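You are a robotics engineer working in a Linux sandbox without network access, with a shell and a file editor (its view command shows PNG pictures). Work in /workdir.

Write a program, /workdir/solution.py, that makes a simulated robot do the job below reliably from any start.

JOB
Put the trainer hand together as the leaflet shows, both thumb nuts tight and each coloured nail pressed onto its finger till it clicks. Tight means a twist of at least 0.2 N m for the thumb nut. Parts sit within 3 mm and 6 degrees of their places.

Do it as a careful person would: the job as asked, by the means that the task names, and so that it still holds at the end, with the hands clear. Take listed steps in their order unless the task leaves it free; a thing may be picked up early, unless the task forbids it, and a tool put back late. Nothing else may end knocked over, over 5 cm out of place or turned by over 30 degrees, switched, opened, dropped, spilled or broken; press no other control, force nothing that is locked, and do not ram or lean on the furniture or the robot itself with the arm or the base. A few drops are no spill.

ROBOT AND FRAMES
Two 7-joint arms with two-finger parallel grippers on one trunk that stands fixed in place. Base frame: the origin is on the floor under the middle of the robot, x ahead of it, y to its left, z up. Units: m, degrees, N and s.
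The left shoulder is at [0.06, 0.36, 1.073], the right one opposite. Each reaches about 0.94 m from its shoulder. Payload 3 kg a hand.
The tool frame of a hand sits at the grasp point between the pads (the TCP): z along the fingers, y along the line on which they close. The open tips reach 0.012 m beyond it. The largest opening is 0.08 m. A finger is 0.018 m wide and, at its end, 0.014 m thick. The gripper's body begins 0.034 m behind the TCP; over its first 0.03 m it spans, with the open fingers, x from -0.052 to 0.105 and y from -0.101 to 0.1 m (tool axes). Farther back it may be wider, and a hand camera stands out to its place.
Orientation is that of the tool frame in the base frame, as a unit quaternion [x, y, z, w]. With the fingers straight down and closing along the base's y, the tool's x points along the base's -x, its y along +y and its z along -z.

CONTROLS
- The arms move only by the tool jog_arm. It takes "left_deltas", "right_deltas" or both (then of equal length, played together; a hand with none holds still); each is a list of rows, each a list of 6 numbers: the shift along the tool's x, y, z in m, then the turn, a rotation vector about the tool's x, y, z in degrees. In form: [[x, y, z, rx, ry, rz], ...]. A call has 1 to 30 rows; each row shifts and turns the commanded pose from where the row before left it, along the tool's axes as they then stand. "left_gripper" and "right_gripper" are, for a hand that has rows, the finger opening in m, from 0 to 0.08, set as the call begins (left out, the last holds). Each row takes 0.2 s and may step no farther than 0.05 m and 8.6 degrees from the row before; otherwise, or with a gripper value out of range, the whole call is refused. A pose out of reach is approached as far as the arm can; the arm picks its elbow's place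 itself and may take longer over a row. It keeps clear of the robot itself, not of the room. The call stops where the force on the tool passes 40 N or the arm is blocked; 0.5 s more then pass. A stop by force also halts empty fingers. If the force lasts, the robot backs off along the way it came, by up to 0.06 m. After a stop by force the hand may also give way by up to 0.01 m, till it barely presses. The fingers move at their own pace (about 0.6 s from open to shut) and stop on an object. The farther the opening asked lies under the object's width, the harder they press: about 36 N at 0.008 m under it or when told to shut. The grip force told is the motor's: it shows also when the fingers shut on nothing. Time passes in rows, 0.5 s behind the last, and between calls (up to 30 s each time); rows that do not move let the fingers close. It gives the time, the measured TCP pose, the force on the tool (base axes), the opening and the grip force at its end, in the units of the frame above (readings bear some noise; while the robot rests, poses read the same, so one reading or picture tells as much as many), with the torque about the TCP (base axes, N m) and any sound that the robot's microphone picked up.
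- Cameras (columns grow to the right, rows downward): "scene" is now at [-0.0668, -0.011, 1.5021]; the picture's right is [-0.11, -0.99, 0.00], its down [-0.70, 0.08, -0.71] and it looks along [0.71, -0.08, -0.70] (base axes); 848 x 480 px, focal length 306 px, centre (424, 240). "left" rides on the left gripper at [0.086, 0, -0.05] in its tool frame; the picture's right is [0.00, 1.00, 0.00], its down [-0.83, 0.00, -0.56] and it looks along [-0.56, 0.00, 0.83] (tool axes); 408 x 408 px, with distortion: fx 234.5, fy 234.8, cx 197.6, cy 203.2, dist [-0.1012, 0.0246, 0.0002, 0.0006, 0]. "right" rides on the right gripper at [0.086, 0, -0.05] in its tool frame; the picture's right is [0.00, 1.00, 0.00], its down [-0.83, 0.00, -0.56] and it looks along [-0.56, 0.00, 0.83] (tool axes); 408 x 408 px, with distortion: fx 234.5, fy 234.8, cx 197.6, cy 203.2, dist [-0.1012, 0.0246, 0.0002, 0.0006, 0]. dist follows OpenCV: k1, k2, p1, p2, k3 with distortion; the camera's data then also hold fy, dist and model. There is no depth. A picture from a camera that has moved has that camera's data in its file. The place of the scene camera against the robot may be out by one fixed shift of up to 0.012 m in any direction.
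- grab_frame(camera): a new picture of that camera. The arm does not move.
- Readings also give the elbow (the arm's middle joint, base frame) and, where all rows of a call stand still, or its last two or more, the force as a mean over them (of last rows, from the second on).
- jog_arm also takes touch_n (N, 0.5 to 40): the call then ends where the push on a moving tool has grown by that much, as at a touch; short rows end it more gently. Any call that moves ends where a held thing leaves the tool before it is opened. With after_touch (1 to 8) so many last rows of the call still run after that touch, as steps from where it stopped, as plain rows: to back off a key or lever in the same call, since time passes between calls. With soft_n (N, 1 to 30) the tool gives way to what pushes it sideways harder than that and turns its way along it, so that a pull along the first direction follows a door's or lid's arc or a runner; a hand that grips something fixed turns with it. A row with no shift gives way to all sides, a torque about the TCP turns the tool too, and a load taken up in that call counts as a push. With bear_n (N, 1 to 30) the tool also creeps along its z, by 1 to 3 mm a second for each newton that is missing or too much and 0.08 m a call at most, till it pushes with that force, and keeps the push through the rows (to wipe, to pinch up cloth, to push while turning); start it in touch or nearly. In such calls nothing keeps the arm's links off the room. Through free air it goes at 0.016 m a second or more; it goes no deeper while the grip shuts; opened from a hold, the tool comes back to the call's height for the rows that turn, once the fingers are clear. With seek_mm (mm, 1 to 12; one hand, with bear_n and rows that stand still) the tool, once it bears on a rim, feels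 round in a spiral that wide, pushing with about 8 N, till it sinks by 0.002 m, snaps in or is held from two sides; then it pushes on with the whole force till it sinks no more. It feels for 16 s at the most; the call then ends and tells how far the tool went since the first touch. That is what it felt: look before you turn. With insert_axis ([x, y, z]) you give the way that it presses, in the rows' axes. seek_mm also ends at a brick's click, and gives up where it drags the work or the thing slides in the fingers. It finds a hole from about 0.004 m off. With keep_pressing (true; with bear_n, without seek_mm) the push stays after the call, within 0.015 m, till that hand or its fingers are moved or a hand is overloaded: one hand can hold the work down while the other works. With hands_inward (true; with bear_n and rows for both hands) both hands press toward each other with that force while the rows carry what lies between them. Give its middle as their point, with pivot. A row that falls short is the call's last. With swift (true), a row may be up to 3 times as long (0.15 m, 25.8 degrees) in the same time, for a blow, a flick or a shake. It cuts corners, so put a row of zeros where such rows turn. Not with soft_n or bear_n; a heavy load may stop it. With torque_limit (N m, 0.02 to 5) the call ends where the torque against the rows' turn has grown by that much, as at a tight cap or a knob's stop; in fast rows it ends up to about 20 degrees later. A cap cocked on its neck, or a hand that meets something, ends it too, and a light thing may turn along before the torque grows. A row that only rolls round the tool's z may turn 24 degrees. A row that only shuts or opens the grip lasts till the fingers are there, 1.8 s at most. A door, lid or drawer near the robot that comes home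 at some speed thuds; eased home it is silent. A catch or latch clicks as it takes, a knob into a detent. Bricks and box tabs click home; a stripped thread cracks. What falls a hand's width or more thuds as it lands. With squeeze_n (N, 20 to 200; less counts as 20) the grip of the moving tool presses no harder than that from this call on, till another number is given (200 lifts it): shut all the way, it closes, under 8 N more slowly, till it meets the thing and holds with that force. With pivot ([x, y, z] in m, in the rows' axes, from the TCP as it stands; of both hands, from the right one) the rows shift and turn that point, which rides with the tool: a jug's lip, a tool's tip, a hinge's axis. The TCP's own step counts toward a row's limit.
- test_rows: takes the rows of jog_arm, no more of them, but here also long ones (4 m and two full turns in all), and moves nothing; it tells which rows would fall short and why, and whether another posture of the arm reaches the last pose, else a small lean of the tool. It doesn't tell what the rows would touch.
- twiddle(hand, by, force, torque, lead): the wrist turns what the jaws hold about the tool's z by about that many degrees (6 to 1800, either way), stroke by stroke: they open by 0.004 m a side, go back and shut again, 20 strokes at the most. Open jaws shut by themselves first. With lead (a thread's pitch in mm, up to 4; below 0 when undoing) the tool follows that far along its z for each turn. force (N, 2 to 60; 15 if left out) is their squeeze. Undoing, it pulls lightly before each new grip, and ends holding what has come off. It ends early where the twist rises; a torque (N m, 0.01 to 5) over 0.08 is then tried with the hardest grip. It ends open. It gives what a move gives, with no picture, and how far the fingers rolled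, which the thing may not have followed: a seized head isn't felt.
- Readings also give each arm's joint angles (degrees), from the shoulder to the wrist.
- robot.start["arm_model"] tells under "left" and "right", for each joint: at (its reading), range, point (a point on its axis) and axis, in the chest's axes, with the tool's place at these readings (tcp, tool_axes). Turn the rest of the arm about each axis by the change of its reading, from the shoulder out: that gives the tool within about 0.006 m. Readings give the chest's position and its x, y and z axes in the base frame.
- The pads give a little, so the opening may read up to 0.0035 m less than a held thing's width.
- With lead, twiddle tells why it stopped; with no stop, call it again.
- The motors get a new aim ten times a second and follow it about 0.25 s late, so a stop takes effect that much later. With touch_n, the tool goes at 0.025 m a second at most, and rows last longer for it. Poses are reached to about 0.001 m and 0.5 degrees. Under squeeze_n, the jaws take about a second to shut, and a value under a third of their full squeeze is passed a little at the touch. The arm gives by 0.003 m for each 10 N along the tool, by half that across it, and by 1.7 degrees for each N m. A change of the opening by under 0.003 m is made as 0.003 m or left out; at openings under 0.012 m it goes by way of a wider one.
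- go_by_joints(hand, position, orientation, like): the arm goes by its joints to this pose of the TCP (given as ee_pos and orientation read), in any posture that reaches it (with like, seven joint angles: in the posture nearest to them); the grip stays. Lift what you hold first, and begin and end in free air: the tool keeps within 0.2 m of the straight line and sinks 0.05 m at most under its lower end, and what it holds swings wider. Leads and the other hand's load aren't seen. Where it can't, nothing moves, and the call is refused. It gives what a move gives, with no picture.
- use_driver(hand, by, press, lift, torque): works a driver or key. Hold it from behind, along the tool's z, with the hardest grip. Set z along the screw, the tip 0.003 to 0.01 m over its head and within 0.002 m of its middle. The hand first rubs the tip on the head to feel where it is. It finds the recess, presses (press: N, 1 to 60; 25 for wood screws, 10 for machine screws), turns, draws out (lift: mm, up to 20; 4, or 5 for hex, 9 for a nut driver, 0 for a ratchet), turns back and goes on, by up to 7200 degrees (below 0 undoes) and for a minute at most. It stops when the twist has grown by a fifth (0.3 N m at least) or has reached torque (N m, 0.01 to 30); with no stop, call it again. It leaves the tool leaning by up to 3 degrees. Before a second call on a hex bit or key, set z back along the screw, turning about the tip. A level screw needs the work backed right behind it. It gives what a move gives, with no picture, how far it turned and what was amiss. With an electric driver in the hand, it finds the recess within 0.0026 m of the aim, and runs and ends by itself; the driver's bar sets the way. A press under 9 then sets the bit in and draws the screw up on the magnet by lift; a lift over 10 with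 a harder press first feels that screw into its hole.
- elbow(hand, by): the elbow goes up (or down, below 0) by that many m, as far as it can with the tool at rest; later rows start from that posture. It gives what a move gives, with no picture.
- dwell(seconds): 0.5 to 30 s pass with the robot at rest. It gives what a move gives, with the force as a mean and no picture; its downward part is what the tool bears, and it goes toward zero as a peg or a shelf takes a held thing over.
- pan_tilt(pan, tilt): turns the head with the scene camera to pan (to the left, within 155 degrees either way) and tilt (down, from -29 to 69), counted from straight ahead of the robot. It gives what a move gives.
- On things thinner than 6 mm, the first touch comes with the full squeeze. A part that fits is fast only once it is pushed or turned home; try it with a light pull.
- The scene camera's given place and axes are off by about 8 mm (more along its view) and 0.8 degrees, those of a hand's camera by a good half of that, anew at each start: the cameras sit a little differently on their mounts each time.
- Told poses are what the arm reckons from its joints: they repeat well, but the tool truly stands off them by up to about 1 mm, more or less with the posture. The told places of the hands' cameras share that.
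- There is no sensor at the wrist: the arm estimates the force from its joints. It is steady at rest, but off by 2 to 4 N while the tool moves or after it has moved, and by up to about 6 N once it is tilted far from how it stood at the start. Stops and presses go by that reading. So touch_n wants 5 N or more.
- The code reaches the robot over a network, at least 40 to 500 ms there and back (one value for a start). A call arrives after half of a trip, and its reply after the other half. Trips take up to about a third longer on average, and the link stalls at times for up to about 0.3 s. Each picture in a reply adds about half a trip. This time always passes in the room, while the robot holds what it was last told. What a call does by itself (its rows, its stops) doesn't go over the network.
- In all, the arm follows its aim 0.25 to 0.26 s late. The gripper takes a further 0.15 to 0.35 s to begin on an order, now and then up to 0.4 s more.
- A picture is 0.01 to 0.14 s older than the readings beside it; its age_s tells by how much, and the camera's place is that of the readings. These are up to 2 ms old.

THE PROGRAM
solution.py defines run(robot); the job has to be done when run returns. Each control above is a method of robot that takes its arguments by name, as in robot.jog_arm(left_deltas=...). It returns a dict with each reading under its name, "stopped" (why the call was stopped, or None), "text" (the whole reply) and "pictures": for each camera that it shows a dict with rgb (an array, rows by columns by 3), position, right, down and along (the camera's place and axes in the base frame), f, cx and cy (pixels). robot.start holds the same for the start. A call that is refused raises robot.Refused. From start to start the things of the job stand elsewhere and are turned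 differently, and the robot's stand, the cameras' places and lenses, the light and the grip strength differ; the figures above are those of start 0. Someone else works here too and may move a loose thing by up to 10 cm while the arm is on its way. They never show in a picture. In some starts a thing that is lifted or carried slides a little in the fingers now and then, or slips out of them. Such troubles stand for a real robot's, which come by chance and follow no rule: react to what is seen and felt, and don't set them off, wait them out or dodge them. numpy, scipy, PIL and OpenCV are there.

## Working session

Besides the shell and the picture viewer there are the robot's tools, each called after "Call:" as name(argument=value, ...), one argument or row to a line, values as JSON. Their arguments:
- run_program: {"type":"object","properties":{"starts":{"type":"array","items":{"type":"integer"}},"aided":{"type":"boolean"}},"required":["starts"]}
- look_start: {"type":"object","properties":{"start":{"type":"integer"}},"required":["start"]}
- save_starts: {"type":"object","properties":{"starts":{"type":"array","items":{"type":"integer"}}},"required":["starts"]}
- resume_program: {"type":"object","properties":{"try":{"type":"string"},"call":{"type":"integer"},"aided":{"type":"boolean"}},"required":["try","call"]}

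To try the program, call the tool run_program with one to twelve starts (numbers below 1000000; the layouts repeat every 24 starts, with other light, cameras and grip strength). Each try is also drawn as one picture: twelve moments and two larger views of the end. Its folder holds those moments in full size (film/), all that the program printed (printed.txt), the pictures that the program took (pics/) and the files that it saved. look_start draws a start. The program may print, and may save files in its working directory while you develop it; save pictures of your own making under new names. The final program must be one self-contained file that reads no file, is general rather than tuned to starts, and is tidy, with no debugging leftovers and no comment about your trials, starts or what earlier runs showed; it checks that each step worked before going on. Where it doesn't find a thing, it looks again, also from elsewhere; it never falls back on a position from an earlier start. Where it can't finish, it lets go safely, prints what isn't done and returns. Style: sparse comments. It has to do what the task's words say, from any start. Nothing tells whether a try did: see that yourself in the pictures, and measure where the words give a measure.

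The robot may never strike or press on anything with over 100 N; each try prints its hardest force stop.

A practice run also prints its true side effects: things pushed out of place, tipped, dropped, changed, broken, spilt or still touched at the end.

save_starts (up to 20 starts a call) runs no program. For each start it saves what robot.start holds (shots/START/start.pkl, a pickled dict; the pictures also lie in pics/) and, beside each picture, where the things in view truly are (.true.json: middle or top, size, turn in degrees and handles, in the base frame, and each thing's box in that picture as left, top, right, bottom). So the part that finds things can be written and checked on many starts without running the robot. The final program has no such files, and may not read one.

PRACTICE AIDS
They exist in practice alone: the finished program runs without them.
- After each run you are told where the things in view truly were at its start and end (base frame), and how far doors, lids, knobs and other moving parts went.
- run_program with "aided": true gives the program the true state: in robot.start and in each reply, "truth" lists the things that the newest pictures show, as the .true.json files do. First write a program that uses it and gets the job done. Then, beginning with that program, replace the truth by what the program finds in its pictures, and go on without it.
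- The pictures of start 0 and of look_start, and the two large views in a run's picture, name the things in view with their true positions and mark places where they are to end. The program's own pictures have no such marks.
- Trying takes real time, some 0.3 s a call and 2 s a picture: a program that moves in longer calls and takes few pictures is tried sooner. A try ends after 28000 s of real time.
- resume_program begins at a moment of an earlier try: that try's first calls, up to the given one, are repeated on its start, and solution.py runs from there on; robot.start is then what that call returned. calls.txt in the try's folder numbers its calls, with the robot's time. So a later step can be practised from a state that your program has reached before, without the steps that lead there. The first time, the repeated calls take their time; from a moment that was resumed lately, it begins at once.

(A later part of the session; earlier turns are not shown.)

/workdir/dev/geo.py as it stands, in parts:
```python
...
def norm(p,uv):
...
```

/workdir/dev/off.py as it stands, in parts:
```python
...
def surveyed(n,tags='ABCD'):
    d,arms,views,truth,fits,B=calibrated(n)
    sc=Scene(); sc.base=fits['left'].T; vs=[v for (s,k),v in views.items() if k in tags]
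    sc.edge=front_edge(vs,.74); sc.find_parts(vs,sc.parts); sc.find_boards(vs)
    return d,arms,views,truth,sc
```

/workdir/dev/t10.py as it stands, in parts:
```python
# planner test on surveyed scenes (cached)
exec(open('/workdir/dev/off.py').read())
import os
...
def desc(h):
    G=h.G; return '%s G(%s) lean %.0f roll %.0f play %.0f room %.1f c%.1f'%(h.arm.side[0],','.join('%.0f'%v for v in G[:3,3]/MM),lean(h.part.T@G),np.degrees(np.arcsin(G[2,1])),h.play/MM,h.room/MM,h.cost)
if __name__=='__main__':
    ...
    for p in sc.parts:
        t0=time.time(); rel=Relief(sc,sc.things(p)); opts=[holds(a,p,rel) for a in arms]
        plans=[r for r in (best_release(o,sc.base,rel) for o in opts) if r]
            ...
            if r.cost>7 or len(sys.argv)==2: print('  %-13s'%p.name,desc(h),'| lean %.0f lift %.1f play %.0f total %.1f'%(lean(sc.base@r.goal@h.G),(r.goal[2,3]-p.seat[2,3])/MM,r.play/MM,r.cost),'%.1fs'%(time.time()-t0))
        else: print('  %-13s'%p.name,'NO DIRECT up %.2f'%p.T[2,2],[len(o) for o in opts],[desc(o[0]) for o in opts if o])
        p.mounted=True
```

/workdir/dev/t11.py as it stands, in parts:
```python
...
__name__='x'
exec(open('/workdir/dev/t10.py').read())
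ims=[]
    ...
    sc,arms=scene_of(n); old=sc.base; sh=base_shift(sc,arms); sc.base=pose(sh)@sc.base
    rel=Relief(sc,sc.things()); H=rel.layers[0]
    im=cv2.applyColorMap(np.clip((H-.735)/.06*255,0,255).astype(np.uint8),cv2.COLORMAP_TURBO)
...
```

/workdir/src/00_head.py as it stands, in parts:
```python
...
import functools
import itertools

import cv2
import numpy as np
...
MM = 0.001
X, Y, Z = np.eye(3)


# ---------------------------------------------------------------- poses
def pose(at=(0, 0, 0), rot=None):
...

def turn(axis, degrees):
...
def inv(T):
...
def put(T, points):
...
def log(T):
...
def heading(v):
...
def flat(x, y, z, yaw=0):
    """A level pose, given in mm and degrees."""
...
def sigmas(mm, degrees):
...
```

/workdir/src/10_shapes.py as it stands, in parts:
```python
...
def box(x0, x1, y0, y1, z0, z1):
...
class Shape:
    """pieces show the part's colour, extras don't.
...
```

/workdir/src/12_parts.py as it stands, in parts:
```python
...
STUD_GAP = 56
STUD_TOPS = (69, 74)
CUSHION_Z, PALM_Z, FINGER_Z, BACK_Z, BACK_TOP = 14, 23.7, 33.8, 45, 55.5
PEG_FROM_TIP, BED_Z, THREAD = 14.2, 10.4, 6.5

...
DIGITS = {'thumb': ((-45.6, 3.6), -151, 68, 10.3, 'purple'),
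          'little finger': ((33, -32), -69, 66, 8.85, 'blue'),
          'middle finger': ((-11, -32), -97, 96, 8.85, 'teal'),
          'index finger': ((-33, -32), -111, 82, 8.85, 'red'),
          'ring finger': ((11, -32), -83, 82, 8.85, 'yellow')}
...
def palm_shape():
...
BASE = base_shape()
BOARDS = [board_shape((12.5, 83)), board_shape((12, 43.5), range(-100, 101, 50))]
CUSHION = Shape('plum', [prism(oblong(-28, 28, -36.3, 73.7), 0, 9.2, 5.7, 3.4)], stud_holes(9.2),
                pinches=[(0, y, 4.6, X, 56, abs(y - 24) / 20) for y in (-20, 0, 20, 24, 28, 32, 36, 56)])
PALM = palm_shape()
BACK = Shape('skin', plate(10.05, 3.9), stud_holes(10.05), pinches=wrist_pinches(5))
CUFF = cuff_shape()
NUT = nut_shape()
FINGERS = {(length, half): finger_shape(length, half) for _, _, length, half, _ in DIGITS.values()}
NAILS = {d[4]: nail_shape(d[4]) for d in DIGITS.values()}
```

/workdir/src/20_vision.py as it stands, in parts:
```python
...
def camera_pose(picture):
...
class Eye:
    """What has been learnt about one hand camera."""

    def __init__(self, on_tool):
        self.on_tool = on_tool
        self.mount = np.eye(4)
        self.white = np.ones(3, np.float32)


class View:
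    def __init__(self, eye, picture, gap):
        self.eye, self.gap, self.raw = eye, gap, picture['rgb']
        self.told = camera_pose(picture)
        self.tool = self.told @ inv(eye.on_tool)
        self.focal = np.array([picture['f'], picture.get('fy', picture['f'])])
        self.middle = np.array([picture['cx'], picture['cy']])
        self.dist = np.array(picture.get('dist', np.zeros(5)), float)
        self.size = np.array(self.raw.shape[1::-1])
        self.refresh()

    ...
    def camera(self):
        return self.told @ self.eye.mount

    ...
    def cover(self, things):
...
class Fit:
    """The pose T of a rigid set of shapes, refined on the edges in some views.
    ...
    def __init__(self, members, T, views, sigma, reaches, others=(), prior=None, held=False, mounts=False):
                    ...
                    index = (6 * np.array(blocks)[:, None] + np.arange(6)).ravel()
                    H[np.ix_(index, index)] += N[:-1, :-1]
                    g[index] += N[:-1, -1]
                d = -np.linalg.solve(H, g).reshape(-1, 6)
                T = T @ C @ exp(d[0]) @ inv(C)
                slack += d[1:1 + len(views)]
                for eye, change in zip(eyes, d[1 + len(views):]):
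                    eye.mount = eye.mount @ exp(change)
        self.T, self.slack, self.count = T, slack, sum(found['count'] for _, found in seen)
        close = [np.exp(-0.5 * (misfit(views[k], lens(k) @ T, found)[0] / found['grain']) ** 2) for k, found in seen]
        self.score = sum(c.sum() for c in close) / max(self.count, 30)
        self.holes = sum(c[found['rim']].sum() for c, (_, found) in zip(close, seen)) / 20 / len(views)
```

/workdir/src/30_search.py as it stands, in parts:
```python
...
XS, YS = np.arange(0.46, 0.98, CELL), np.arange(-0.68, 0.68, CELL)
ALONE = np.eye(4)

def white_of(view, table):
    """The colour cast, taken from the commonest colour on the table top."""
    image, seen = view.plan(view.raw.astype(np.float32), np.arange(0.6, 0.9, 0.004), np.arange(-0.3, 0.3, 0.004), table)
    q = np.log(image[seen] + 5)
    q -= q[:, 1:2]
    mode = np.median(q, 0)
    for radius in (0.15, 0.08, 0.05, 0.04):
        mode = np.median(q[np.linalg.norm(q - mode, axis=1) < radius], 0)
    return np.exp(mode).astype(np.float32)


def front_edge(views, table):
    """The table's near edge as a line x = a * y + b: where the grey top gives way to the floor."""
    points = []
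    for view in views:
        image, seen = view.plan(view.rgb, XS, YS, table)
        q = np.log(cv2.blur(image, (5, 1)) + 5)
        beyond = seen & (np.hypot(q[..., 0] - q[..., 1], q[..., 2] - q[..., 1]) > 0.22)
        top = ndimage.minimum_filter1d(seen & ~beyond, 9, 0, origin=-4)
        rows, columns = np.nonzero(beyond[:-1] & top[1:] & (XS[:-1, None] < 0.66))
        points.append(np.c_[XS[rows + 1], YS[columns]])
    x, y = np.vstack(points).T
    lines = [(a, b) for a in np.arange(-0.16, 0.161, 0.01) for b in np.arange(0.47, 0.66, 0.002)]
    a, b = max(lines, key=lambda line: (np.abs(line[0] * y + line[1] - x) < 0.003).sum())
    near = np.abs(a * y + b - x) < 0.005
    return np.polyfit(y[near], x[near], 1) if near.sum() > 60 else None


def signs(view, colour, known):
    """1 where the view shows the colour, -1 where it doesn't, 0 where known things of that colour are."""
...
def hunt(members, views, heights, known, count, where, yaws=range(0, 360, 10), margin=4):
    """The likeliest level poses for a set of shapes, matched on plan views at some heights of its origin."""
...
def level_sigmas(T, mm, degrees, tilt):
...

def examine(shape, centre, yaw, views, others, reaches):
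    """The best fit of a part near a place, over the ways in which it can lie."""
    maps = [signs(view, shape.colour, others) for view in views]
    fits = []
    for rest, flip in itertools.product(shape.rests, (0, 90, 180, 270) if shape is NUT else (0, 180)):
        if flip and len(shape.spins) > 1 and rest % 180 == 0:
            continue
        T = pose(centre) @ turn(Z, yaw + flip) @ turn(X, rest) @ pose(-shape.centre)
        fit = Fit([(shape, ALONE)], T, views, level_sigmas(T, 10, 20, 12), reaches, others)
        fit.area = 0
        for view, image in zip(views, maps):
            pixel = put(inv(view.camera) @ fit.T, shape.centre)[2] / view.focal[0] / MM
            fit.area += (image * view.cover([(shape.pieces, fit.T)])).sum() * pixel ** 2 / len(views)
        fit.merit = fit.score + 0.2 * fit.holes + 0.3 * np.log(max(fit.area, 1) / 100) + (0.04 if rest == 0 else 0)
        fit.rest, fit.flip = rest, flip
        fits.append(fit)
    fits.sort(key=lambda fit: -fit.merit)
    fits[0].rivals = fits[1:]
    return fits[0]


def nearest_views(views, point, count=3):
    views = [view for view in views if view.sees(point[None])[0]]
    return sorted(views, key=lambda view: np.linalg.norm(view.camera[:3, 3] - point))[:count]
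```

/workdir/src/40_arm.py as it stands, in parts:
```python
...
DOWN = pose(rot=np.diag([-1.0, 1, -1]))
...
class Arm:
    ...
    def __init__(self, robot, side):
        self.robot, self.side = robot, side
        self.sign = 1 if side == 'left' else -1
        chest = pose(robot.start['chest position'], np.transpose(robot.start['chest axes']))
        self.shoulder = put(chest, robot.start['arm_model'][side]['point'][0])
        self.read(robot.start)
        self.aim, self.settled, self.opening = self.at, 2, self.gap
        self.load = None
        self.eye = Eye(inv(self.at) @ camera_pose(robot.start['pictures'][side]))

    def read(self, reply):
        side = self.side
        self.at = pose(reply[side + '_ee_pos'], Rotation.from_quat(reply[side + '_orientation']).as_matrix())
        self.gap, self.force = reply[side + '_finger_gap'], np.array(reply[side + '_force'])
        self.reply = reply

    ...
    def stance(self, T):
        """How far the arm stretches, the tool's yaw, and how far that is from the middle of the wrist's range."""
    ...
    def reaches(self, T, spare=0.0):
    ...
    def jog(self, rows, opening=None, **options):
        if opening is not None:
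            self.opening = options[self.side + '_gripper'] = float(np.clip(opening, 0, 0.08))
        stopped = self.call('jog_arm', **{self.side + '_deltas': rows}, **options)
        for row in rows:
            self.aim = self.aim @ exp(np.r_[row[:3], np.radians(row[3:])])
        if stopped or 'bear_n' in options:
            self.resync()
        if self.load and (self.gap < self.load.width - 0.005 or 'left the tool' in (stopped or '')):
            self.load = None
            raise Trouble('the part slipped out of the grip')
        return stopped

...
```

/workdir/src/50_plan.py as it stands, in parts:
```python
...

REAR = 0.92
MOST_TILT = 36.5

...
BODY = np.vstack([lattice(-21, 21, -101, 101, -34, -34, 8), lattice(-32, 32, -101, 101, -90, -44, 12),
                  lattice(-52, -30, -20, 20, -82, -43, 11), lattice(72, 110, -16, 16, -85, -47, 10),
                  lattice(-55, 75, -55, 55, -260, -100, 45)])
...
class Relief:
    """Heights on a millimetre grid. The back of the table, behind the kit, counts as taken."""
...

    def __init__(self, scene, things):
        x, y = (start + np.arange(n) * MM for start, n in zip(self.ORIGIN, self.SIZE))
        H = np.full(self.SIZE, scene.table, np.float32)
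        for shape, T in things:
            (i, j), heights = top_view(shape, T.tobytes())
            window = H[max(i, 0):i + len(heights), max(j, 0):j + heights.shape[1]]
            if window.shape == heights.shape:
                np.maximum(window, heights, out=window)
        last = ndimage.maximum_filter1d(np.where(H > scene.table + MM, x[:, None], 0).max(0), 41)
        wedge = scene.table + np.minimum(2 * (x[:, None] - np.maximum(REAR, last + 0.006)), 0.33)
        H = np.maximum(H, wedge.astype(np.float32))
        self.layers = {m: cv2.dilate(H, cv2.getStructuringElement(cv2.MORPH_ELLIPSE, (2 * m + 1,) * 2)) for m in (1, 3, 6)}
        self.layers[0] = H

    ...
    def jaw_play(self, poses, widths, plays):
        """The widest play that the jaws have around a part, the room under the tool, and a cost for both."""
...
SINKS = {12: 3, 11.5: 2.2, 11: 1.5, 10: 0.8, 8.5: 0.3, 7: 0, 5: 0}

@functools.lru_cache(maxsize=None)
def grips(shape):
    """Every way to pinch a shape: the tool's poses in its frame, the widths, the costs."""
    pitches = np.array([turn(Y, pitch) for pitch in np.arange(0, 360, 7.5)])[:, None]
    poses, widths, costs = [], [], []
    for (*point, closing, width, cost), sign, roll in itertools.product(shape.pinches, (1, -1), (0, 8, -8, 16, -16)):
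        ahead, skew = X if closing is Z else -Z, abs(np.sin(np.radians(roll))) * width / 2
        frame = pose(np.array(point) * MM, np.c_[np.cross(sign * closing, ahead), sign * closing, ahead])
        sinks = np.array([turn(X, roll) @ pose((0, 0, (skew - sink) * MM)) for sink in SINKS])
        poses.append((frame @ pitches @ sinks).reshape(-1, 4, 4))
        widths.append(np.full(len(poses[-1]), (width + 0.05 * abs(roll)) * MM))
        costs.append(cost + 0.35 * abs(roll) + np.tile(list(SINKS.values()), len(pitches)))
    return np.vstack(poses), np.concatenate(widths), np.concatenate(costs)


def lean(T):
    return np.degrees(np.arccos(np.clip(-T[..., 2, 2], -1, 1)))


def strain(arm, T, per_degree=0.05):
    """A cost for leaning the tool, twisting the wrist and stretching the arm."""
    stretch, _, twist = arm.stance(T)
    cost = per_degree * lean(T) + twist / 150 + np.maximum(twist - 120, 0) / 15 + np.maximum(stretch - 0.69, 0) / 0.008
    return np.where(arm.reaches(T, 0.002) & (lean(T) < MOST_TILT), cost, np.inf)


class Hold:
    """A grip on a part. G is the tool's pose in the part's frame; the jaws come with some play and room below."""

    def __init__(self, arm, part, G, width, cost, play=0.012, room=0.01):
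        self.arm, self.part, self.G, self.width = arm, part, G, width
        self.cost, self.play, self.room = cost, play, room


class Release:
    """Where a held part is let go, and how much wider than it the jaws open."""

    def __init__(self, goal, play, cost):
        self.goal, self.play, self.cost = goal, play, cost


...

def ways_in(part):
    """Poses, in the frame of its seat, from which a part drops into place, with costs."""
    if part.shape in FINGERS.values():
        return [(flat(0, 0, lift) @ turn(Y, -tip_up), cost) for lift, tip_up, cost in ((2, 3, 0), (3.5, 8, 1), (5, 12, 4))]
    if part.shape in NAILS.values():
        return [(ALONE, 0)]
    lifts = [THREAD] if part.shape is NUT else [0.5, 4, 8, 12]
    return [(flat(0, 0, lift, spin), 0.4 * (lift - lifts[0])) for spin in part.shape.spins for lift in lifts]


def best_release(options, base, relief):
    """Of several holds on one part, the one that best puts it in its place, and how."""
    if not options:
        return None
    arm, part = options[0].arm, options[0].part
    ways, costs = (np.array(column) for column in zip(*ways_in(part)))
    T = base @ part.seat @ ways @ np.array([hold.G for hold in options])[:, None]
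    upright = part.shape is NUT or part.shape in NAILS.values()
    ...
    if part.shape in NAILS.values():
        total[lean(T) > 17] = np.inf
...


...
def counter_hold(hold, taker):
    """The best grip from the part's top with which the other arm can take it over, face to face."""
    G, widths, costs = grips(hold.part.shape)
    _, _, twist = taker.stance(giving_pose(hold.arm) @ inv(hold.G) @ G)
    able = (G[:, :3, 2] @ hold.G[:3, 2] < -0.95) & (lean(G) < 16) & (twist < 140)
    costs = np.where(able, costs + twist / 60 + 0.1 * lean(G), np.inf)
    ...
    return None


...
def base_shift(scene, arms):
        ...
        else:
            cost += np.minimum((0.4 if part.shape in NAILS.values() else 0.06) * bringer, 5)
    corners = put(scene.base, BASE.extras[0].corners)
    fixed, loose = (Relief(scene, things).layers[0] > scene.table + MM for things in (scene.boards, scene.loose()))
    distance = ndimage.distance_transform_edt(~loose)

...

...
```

```bash
cd /workdir && cp -r src tmp/src_ctx3 && python3 - <<'EOF'
import re
def sub(f,a,b,n=1):
    s=open(f).read(); assert s.count(a)>=1,(f,a); s=s.replace(a,b) if n==0 else s.replace(a,b,n); open(f,'w').write(s)
# --- datum
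sub('src/00_head.py',"X, Y, Z = np.eye(3)\n","X, Y, Z = np.eye(3)\nTABLE = 0.74  # the datum for heights; each arm feels how far off it its own readings are\n")
sub('src/20_vision.py','''    """What has been learnt about one hand camera."""

    def __init__(self, on_tool):
        self.on_tool = on_tool
        self.mount = np.eye(4)
''','''    """What has been learnt about one hand and its camera."""

    def __init__(self, on_tool):
        self.on_tool = on_tool
        self.mount, self.datum = np.eye(4), np.eye(4)
''')
sub('src/20_vision.py',"        self.tool = self.told @ inv(eye.on_tool)\n","")
sub('src/20_vision.py',"        return self.told @ self.eye.mount","        return self.eye.datum @ self.told @ self.eye.mount")
sub('src/20_vision.py',"        self.T, self.slack, self.count = T, slack, sum(","        self.T, self.count = T, sum(")
sub('src/40_arm.py','''        self.read(robot.start)
        self.aim, self.settled, self.opening = self.at, 2, self.gap
        self.load = None
        self.eye = Eye(inv(self.at) @ camera_pose(robot.start['pictures'][side]))

    def read(self, reply):
        side = self.side
        self.at = pose(reply[side + '_ee_pos'], Rotation.from_quat(reply[side + '_orientation']).as_matrix())
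        self.gap, self.force = reply[side + '_finger_gap'], np.array(reply[side + '_force'])
''','''        self.home = flat(500, 450 * self.sign, 980) @ DOWN
        self.eye = Eye(inv(self.told(robot.start)) @ camera_pose(robot.start['pictures'][side]))
        self.read(robot.start)
        self.aim, self.settled, self.load = self.at, 2, None

    def told(self, reply):
        return pose(reply[self.side + '_ee_pos'], Rotation.from_quat(reply[self.side + '_orientation']).as_matrix())

    def read(self, reply):
        self.at = self.eye.datum @ self.told(reply)
        self.gap, self.force = reply[self.side + '_finger_gap'], np.array(reply[self.side + '_force'])
''')
sub('src/40_arm.py',"self.opening = options[self.side + '_gripper']","options[self.side + '_gripper']")
sub('src/30_search.py',"def white_of(view, table):","def white_of(view):")
sub('src/30_search.py',"0.3, 0.004), table)","0.3, 0.004), TABLE)")
sub('src/30_search.py',"def front_edge(views, table):","def front_edge(views):")
sub('src/30_search.py',"XS, YS, table)","XS, YS, TABLE)")
s=open('src/30_search.py').read()
a=s.index('def examine('); b=s.index('def nearest_views(')
s=s[:a]+'''def judge(shape, T, views, others, reaches):
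    """A fit with a merit by which rival shapes and poses can be compared; area is the colour it explains, in mm2."""
    fit = Fit([(shape, ALONE)], T, views, level_sigmas(T, 10, 20, 12), reaches, others)
    fit.area = 0
    for view in views:
        pixel = put(inv(view.camera) @ fit.T, shape.centre)[2] / view.focal[0] / MM
        fit.area += (signs(view, shape.colour, others) * view.cover([(shape.pieces, fit.T)])).sum() * pixel ** 2 / len(views)
    fit.merit = fit.score + 0.2 * fit.holes + 0.3 * np.log(max(fit.area, 1) / 100) + 0.04 * (fit.T[2, 2] > 0.7)
    return fit


def examine(shape, centre, yaw, views, others, reaches):
    """The best fit of a part near a place, over the ways in which it can lie."""
    poses = [pose(centre) @ turn(Z, yaw + flip) @ turn(X, rest) @ pose(-shape.centre)
             for rest in shape.rests for flip in ((0, 90, 180, 270) if shape is NUT else (0, 180))
             if not (flip and len(shape.spins) > 1 and rest % 180 == 0)]
    return max((judge(shape, T, views, others, reaches) for T in poses), key=lambda fit: fit.merit)


'''+s[b:]
open('src/30_search.py','w').write(s)
sub('src/50_plan.py','scene.table','TABLE',0)
sub('src/50_plan.py','REAR = 0.92\nMOST_TILT = 36.5','REAR = 0.925\nMOST_TILT = 46')
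sub('src/50_plan.py','np.minimum(2 * (x[:, None] - np.maximum(REAR, last + 0.006)), 0.33)','np.minimum(1.6 * (x[:, None] - np.maximum(REAR, last + 0.02)), 0.33)')
sub('src/50_plan.py','.max(0), 41)','.max(0), 121)')
sub('src/50_plan.py','def __init__(self, scene, things):','def __init__(self, things):')
sub('src/50_plan.py','Relief(scene, things)','Relief(things)')
s=open('src/50_plan.py').read()
a=s.index('@functools.lru_cache(maxsize=None)\ndef grips'); b=s.index('def ways_in(')
s=s[:a]+'''@functools.lru_cache(maxsize=None)
def grips(shape):
    """Every way to pinch a shape: the tool's poses in its frame, the widths, the costs, the rolls."""
    pitches = np.array([turn(Y, pitch) for pitch in np.arange(0, 360, 7.5)])[:, None]
    poses, rows = [], []
    for (*point, closing, width, cost), sign, roll in itertools.product(shape.pinches, (1, -1), (0, 8, -8, 16, -16)):
        ahead, skew = X if closing is Z else -Z, abs(np.sin(np.radians(roll))) * width / 2
        frame = pose(np.array(point) * MM, np.c_[np.cross(sign * closing, ahead), sign * closing, ahead])
        sinks = np.array([turn(X, roll) @ pose((0, 0, (skew - sink) * MM)) for sink in SINKS])
        poses.append((frame @ pitches @ sinks).reshape(-1, 4, 4))
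        rows += [((width + 0.05 * abs(roll)) * MM, cost + 0.35 * abs(roll) + c, roll) for c in SINKS.values()] * len(pitches)
    return (np.vstack(poses), *np.array(rows).T)


def lean(T):
    return np.degrees(np.arccos(np.clip(-T[..., 2, 2], -1, 1)))


def strain(arm, T, per_degree=0.05):
    """A cost for leaning the tool, twisting the wrist and stretching the arm."""
    stretch, _, twist = arm.stance(T)
    cost = per_degree * lean(T) + np.maximum(lean(T) - 25, 0) / 6 + np.maximum(stretch - 0.69, 0) / 0.008
    cost += twist / 150 + np.maximum(twist - 120, 0) / 15
    return np.where(arm.reaches(T, 0.002) & (lean(T) < MOST_TILT), cost, np.inf)


@dataclass
class Hold:
    """A grip on a part. G is the tool's pose in the part's frame, start its pose in the room as the jaws shut."""
    arm: Arm
    part: Part
    G: np.ndarray
    width: float
    cost: float
    square: bool = True
    start: np.ndarray = None
    opening: float = 0.0
    room: float = 0.0


@dataclass
class Release:
    """Where a held part is let go, and how much wider than it the jaws open."""
    goal: np.ndarray
    play: float
    cost: float


def holds(arm, part, relief, skew=0):
    """The ways in which an arm can take a part from where it lies, best first. Skewed jaws turn it as they shut."""
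    G, widths, costs, rolls = grips(part.shape)
    T = part.T @ G
    pivots = T[:, :3, 3] + 0.008 * T[:, :3, 2]
    T = turn(Z, skew) @ T
    T[:, :3, 3] += pivots - put(turn(Z, skew), pivots)
    costs = costs + strain(arm, T) + abs(skew) / 5
    G, T, widths, costs, rolls = (column[np.isfinite(costs)] for column in (G, T, widths, costs, rolls))
    for tried in part.tried:
        costs += 2.5 * (np.abs(G - tried)[:, :3, :3].max((1, 2)) < 0.1) * (np.abs(G - tried)[:, :3, 3].max(1) < 0.004)
    spans = (widths + 0.022 * abs(np.sin(np.radians(skew)))) / np.cos(np.radians(skew))
    play, room, tight = relief.jaw_play(T, spans, (4, 7, 12))
    low, high = part.shape.corners.min(0) - 0.005, part.shape.corners.max(0) + 0.005
    found = []
    for i in np.argsort(costs + tight)[:min(900, np.isfinite(tight).sum())]:
        body = put(G[i], BODY)
        if not ((body > low) & (body < high)).all(1).any():
            square = not skew and (not rolls[i] or part.shape in NAILS.values())
            found.append(Hold(arm, part, G[i], widths[i], costs[i] + tight[i], square, T[i], spans[i] + play[i], room[i]))
    return found


'''+s[b:]
open('src/50_plan.py','w').write(s)
sub('src/00_head.py','import itertools\n','import itertools\nfrom dataclasses import dataclass\n')
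sub('src/50_plan.py','''    if not options:
        return None
    arm, part = options[0].arm''','''    options = [hold for hold in options if hold.square]
    if not options:
        return None
    arm, part = options[0].arm''')
sub('src/50_plan.py','else [0.5, 4, 8, 12]','else [0.5, 4, 8, 12, 16, 20]')
sub('src/50_plan.py','    G, widths, costs = grips(hold.part.shape)','    G, widths, costs, rolls = grips(hold.part.shape)')
sub('src/50_plan.py','& (lean(G) < 16) & (twist < 140)','& (lean(G) < 16) & (twist < 140) & (rolls == 0)')
sub('src/50_plan.py',"            cost += np.minimum((0.4 if part.shape in NAILS.values() else 0.06) * bringer, 5)",
"""            cost += np.minimum((0.4 if part.shape in NAILS.values() else 0.06) * bringer, 5)
        if part.shape in (CUSHION, PALM, BACK):
            cost += 2 * np.maximum(bringer - 14, 0)""")
EOF
cat > src/32_scene.py <<'EOF'


class Part:
    """seat is where it belongs, in the frame of the base; entry how far above that it meets its stud or pin."""

    def __init__(self, name, shape, seat, entry):
        self.name, self.shape, self.seat, self.entry = name, shape, seat, entry * MM
        self.T = self.last = None
        self.mounted, self.done, self.tried = False, False, []

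    @property
    def centre(self):
        return put(self.T, self.shape.centre)

    @property
    def family(self):
        return self.shape.colour, self.shape in FINGERS.values()


def kit():
    """The leaflet's steps in their order, each with its parts."""
    def on_studs(name, shape, z, stud=None):
        top = STUD_TOPS[1 if stud is None else stud] - (CUFF_DEPTH if shape is CUFF else 0)
        return Part(name, shape, flat(0, STUD_GAP * (stud or 0), z), top - z)

    fingers, nails = [], []
    for name, (pin, angle, length, half, colour) in DIGITS.items():
        seat = flat(*pin, FINGER_Z, angle)
        fingers.append(Part(name, FINGERS[length, half], seat, PIN_TOP - FINGER_Z))
        nails.append(Part(colour + ' nail', NAILS[colour], seat @ flat(length - PEG_FROM_TIP, 0, BED_Z + 0.6), 2))
    return [[on_studs('cushion', CUSHION, CUSHION_Z)], [on_studs('palm', PALM, PALM_Z)], fingers,
            [on_studs('back', BACK, BACK_Z)], [on_studs('cuff', CUFF, BACK_TOP - CUFF_DEPTH, 1)],
            [on_studs('front nut', NUT, BACK_TOP, 0), on_studs('rear nut', NUT, BACK_TOP + 4.4, 1)], nails]


class Scene:
    """What is known of the table and the things on it."""

    def __init__(self):
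        self.edge, self.base, self.boards = None, None, []
        self.steps = kit()
        self.parts = [part for step in self.steps for part in step]

    def assembly(self):
        return [(BASE, ALONE)] + [(part.shape, part.seat) for part in self.parts if part.mounted]

    def loose(self, *without):
        return [(part.shape, part.T) for part in self.parts if part.T is not None and not part.mounted and part not in without]

    def things(self, *without):
        built = [] if self.base is None else [(shape, self.base @ seat) for shape, seat in self.assembly()]
        return built + self.boards + self.loose(*without)

    def around(self, point, shape, *without):
        return [(s, T) for s, T in self.things(*without) if s.colour != 'board'
                and np.linalg.norm(put(T, s.centre) - point) < s.radius + shape.radius + 0.02]

    def top(self):
        return XS[:, None] > (np.polyval(self.edge, YS) - 0.01 if self.edge is not None else 0.55 + 0 * YS)

    def find_base(self, views):
        members = self.assembly()
        fits = [Fit(members, T, views, sigmas((20, 20, 8), (1, 1, 10)), (14, 10, 7, 5, 3, 2))
                for T in hunt(members, views, [TABLE], [], 4, self.top(), margin=6)]
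        best = max(fits, key=lambda fit: fit.score, default=None)
        if best is None or best.score < 0.42:
            return False
        self.base = pose((*best.T[:2, 3], TABLE)) @ turn(Z, heading(best.T[:3, 0]))
        return True

    def find_boards(self, views):
        self.boards = []
        for shape, side in zip(BOARDS, (1, -1)):
            where = self.top() & (side * (YS - self.base[1, 3]) > 0.15)
            for T in hunt([(shape, ALONE)], views, [TABLE], [], 1, where, range(-120, -55, 4), 8):
                near = nearest_views(views, T[:3, 3], 4)
                fit = Fit([(shape, ALONE)], T, near, sigmas((20, 20, 0.1), (0.01, 0.01, 10)), (14, 9, 5, 3, 2), self.things())
                self.boards.append((shape, fit.T))

    def weigh(self, part, T, centre, views, *without):
        near = nearest_views(views, centre)
        if near:
            fit = examine(part.shape, centre, heading(T[:3, 0]), near, self.around(centre, part.shape, *without), (9, 6, 4, 2.5, 1.8))
            if fit.score > 0.3 and fit.area > 60 and TABLE - 0.004 < put(fit.T, part.shape.centre)[2] < TABLE + 0.1:
                return fit
        return None

    def find_parts(self, views, wanted):
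        """Looks for these parts all over the table, large ones first."""
        for part in wanted:
            part.T = None
        for part in sorted(wanted, key=lambda part: -part.shape.radius):
            yaws = [0] if part.shape is NUT else range(0, 360 if part.shape in (PALM, BACK) else 180, 12)
            heights = TABLE + np.array([0.002, 0.018, 0.042])
            sites = hunt([(part.shape, ALONE)], views, heights, self.things(), 3, self.top(), yaws)
            fits = [self.weigh(part, T, put(T, part.shape.centre), views) for T in sites]
            best = max(filter(None, fits), key=lambda fit: fit.merit, default=None)
            if best:
                part.T = best.T
        for family in {part.family for part in wanted}:
            self.tell_apart([part for part in wanted if part.family == family], views)

    def tell_apart(self, parts, views):
        found = [part for part in parts if part.T is not None]
        if len({part.shape for part in parts}) < 2 or not found:
            return
        fits = [[self.weigh(part, site.T, site.centre, views, site) for site in found] for part in parts]
        for part in parts:
            part.T = None
        for i, j in zip(*linear_sum_assignment([[-fit.merit if fit else 0 for fit in row] for row in fits])):
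            if fits[i][j]:
                parts[i].T = fits[i][j].T
EOF
python3 - <<'EOF'
def sub(f,a,b,n=1):
    s=open(f).read(); assert s.count(a)>=1,(f,a); s=s.replace(a,b) if n==0 else s.replace(a,b,n); open(f,'w').write(s)
import os; os.chdir('/workdir')
sub('src/12_parts.py','PEG_FROM_TIP, BED_Z, THREAD = 14.2, 10.4, 6.5','PIN_TOP, PEG_FROM_TIP, BED_Z, CUFF_DEPTH, THREAD = 43.2, 14.2, 10.4, 16.35, 6.5')
sub('src/12_parts.py',"PALM = palm_shape()","CRADLE = Shape('cradle', [box(-4.6, 4.6, -12.3, 12.3, CUSHION_Z, 40)], pinches=[(0, 0, 25, X, 9.2, 0)])\nPALM = palm_shape()")
sub('dev/off.py','front_edge(vs,.74)','front_edge(vs)')
sub('dev/t10.py','Relief(sc,sc.things(p))','Relief(sc.things(p))')
sub('dev/t10.py','h.play/MM,h.room','(h.opening-h.width)/MM,h.room')
sub('dev/t10.py',"[desc(o[0]) for o in opts if o])","[desc(o[0]) for o in opts if o] or ['skew %d '%k+desc(o[0]) for k in (20,-20,40,-40) for o in [holds(arms[int(p.centre[1]<0)],p,rel,k)] if o])")
sub('dev/t11.py','Relief(sc,sc.things())','Relief(sc.things())')
EOF
time python3 dev/t10.py 0 2 3 5 7 8 10 14 16 17 19 23 2>&1 | sed 's/np.float64//g' | tail -90
```

```text
== 0 shift [-50.  25.] stud stretch [(0.691), (0.737)] 0.2s
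  cushion       NO DIRECT up 1.00 [0, 0] ['skew 40 l G(0,-23,11) lean 23 roll 0 play 48 room 3.4 c13.3']
  palm          l G(0,47,17) lean 30 roll 0 play 12 room 4.8 c6.5 | lean 30 lift 12.0 play 6 total 15.1 0.1s
  thumb         NO DIRECT up 1.00 [0, 900] ['r G(32,0,14) lean 0 roll 0 play 12 room 8.7 c0.3']
  back          l G(0,42,14) lean 30 roll 0 play 12 room 3.9 c7.7 | lean 30 lift 0.5 play 6 total 11.0 0.1s
  cuff          l G(0,5,21) lean 31 roll 0 play 12 room 2.4 c3.7 | lean 30 lift 0.5 play 6 total 8.1 0.1s
  rear nut      l G(4,4,18) lean 30 roll 0 play 12 room 2.4 c3.2 | lean 30 lift 6.5 play 6 total 13.6 0.3s
  purple nail   NO DIRECT up 1.00 [0, 900] ['r G(2,0,6) lean 0 roll 0 play 12 room 6.1 c0.3']
== 2 shift [-95.  50.] stud stretch [(0.645), (0.695)] 0.1s
  cushion       l G(0,35,16) lean 8 roll 0 play 12 room 7.7 c3.5 | lean 7 lift 12.0 play 6 total 9.5 0.1s
  ring finger   NO DIRECT up -0.10 [4, 352] ['l G(11,-9,7) lean 37 roll -90 play 4 room 0.4 c14.8', 'r G(39,-12,7) lean 6 roll 90 play 12 room 5.4 c2.9']
== 3 shift [-110.   15.] stud stretch [(0.629), (0.68)] 0.2s
  cushion       l G(0,27,16) lean 8 roll 0 play 12 room 2.5 c3.9 | lean 8 lift 12.0 play 6 total 10.4 0.1s
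  ring finger   NO DIRECT up 0.02 [0, 109] ['r G(54,-10,7) lean 8 roll 90 play 4 room 2.1 c6.6']
== 5 shift [-35.  40.] stud stretch [(0.666), (0.707)] 0.2s
  cushion       l G(0,27,16) lean 8 roll 0 play 12 room 2.8 c4.8 | lean 7 lift 12.0 play 6 total 11.3 0.1s
  ring finger   NO DIRECT up 1.00 [0, 0] ['skew 20 r G(73,0,17) lean 30 roll 0 play 21 room 2.4 c11.4', 'skew 40 r G(43,0,17) lean 23 roll 0 play 36 room 2.5 c11.9']
== 7 shift [-60.  20.] stud stretch [(0.649), (0.695)] 0.1s
  cushion       l G(0,31,16) lean 8 roll 0 play 12 room 7.7 c3.2 | lean 8 lift 12.0 play 6 total 9.6 0.2s
  ring finger   NO DIRECT up 1.00 [0, 6] ['r G(32,-1,18) lean 8 roll -8 play 12 room 0.4 c9.0']
  cuff          NO DIRECT up -1.00 [102, 5] ['l G(0,-0,3) lean 1 roll 0 play 12 room 3.6 c0.7', 'r G(0,-7,3) lean 37 roll 0 play 12 room 1.1 c8.7']
== 8 shift [-70. -20.] stud stretch [(0.642), (0.697)] 0.1s
  cushion       l G(0,21,16) lean 15 roll 0 play 7 room 0.8 c7.3 | lean 15 lift 16.0 play 6 total 15.2 0.1s
  index finger  NO DIRECT up 1.00 [0, 28] ['r G(39,-1,18) lean 8 roll -8 play 12 room 0.3 c8.9']
  ring finger   NO DIRECT up 0.96 [0, 0] []
== 10 shift [-105.   45.] stud stretch [(0.647), (0.696)] 0.1s
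  cushion       l G(0,35,16) lean 8 roll 0 play 12 room 7.7 c3.3 | lean 7 lift 12.0 play 6 total 9.2 0.2s
  middle finger NO DIRECT up -0.91 [0, 184] ['r G(38,2,0) lean 7 roll -16 play 12 room 2.8 c7.8']
  ring finger   r G(31,0,18) lean 30 roll 0 play 12 room 2.9 c9.0 | lean 18 lift 5.0 play 6 total 16.3 0.1s
  rear nut      l G(-5,1,18) lean 30 roll 0 play 12 room 2.4 c6.7 | lean 30 lift 6.5 play 6 total 16.8 0.1s
== 14 shift [-75.  45.] stud stretch [(0.613), (0.664)] 0.2s
  cushion       l G(0,33,16) lean 15 roll 0 play 7 room 6.2 c7.3 | lean 15 lift 16.0 play 6 total 15.1 0.1s
  little finger NO DIRECT up -0.99 [0, 243] ['r G(30,0,-2) lean 5 roll 0 play 12 room 2.9 c1.3']
  index finger  NO DIRECT up 1.00 [0, 8] ['r G(32,-1,18) lean 8 roll -8 play 12 room 0.4 c10.1']
  rear nut      l G(-1,-3,20) lean 10 roll 0 play 12 room 0.8 c4.3 | lean 15 lift 6.5 play 6 total 9.7 0.2s
== 16 shift [-70.  15.] stud stretch [(0.648), (0.696)] 0.1s
  cushion       l G(0,27,16) lean 8 roll 0 play 12 room 3.3 c4.6 | lean 7 lift 12.0 play 6 total 11.0 0.1s
  little finger NO DIRECT up -0.99 [0, 148] ['r G(25,0,-2) lean 3 roll 0 play 12 room 2.9 c1.7']
  ring finger   NO DIRECT up -1.00 [0, 130] ['r G(39,0,-3) lean 1 roll 0 play 12 room 2.5 c3.2']
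== 17 shift [-85. -70.] stud stretch [(0.583), (0.536)] 0.2s
  cushion       l G(0,35,16) lean 8 roll 0 play 12 room 7.7 c2.9 | lean 8 lift 12.0 play 6 total 9.0 0.2s
  thumb         NO DIRECT up -0.89 [0, 0] []
  little finger NO DIRECT up 1.00 [0, 18] ['r G(31,1,18) lean 8 roll -8 play 12 room 0.4 c8.4']
  ring finger   NO DIRECT up -0.99 [0, 14] ['r G(27,0,1) lean 31 roll 0 play 12 room 1.6 c8.7']
  blue nail     r G(1,0,12) lean 7 roll 0 play 12 room 11.0 c2.2 | lean 7 lift 0.0 play 3 total 8.2 0.2s
  yellow nail   r G(1,0,12) lean 7 roll 0 play 12 room 10.9 c2.3 | lean 7 lift 0.0 play 6 total 7.3 0.2s
== 19 shift [-60. -25.] stud stretch [(0.67), (0.645)] 0.2s
  cushion       l G(0,35,16) lean 8 roll 0 play 12 room 7.7 c5.1 | lean 8 lift 12.0 play 6 total 10.6 0.1s
  little finger NO DIRECT up -0.99 [0, 46] ['r G(34,0,-2) lean 7 roll 0 play 12 room 2.1 c1.9']
  middle finger NO DIRECT up -1.00 [0, 270] ['r G(46,0,-3) lean 2 roll 0 play 12 room 2.5 c1.9']
  ring finger   NO DIRECT up -0.99 [0, 230] ['r G(43,0,-2) lean 9 roll 0 play 12 room 2.4 c2.2']
  cuff          NO DIRECT up -1.00 [94, 57] ['l G(0,-0,5) lean 1 roll 0 play 12 room 2.3 c0.7', 'r G(0,0,5) lean 1 roll 0 play 12 room 2.3 c0.9']
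== 23 shift [-100.   10.] stud stretch [(0.598), (0.579)] 0.2s
  cushion       l G(0,34,16) lean 8 roll 0 play 12 room 8.2 c5.3 | lean 7 lift 12.0 play 6 total 10.4 0.1s
  index finger  NO DIRECT up 1.00 [0, 128] ['r G(47,0,16) lean 8 roll 0 play 12 room 3.1 c1.4']
  purple nail   r G(2,0,12) lean 0 roll 0 play 12 room 12.1 c3.9 | lean 0 lift 0.0 play 6 total 7.1 0.2s
  blue nail     r G(2,0,12) lean 3 roll 0 play 12 room 13.3 c1.9 | lean 0 lift 0.0 play 3 total 7.3 0.2s
  red nail      r G(1,-2,12) lean 11 roll 8 play 12 room 7.6 c9.2 | lean 11 lift 0.0 play 6 total 15.9 0.2s
real	0m53.964s
user	1m4.587s
sys	0m0.537s
```

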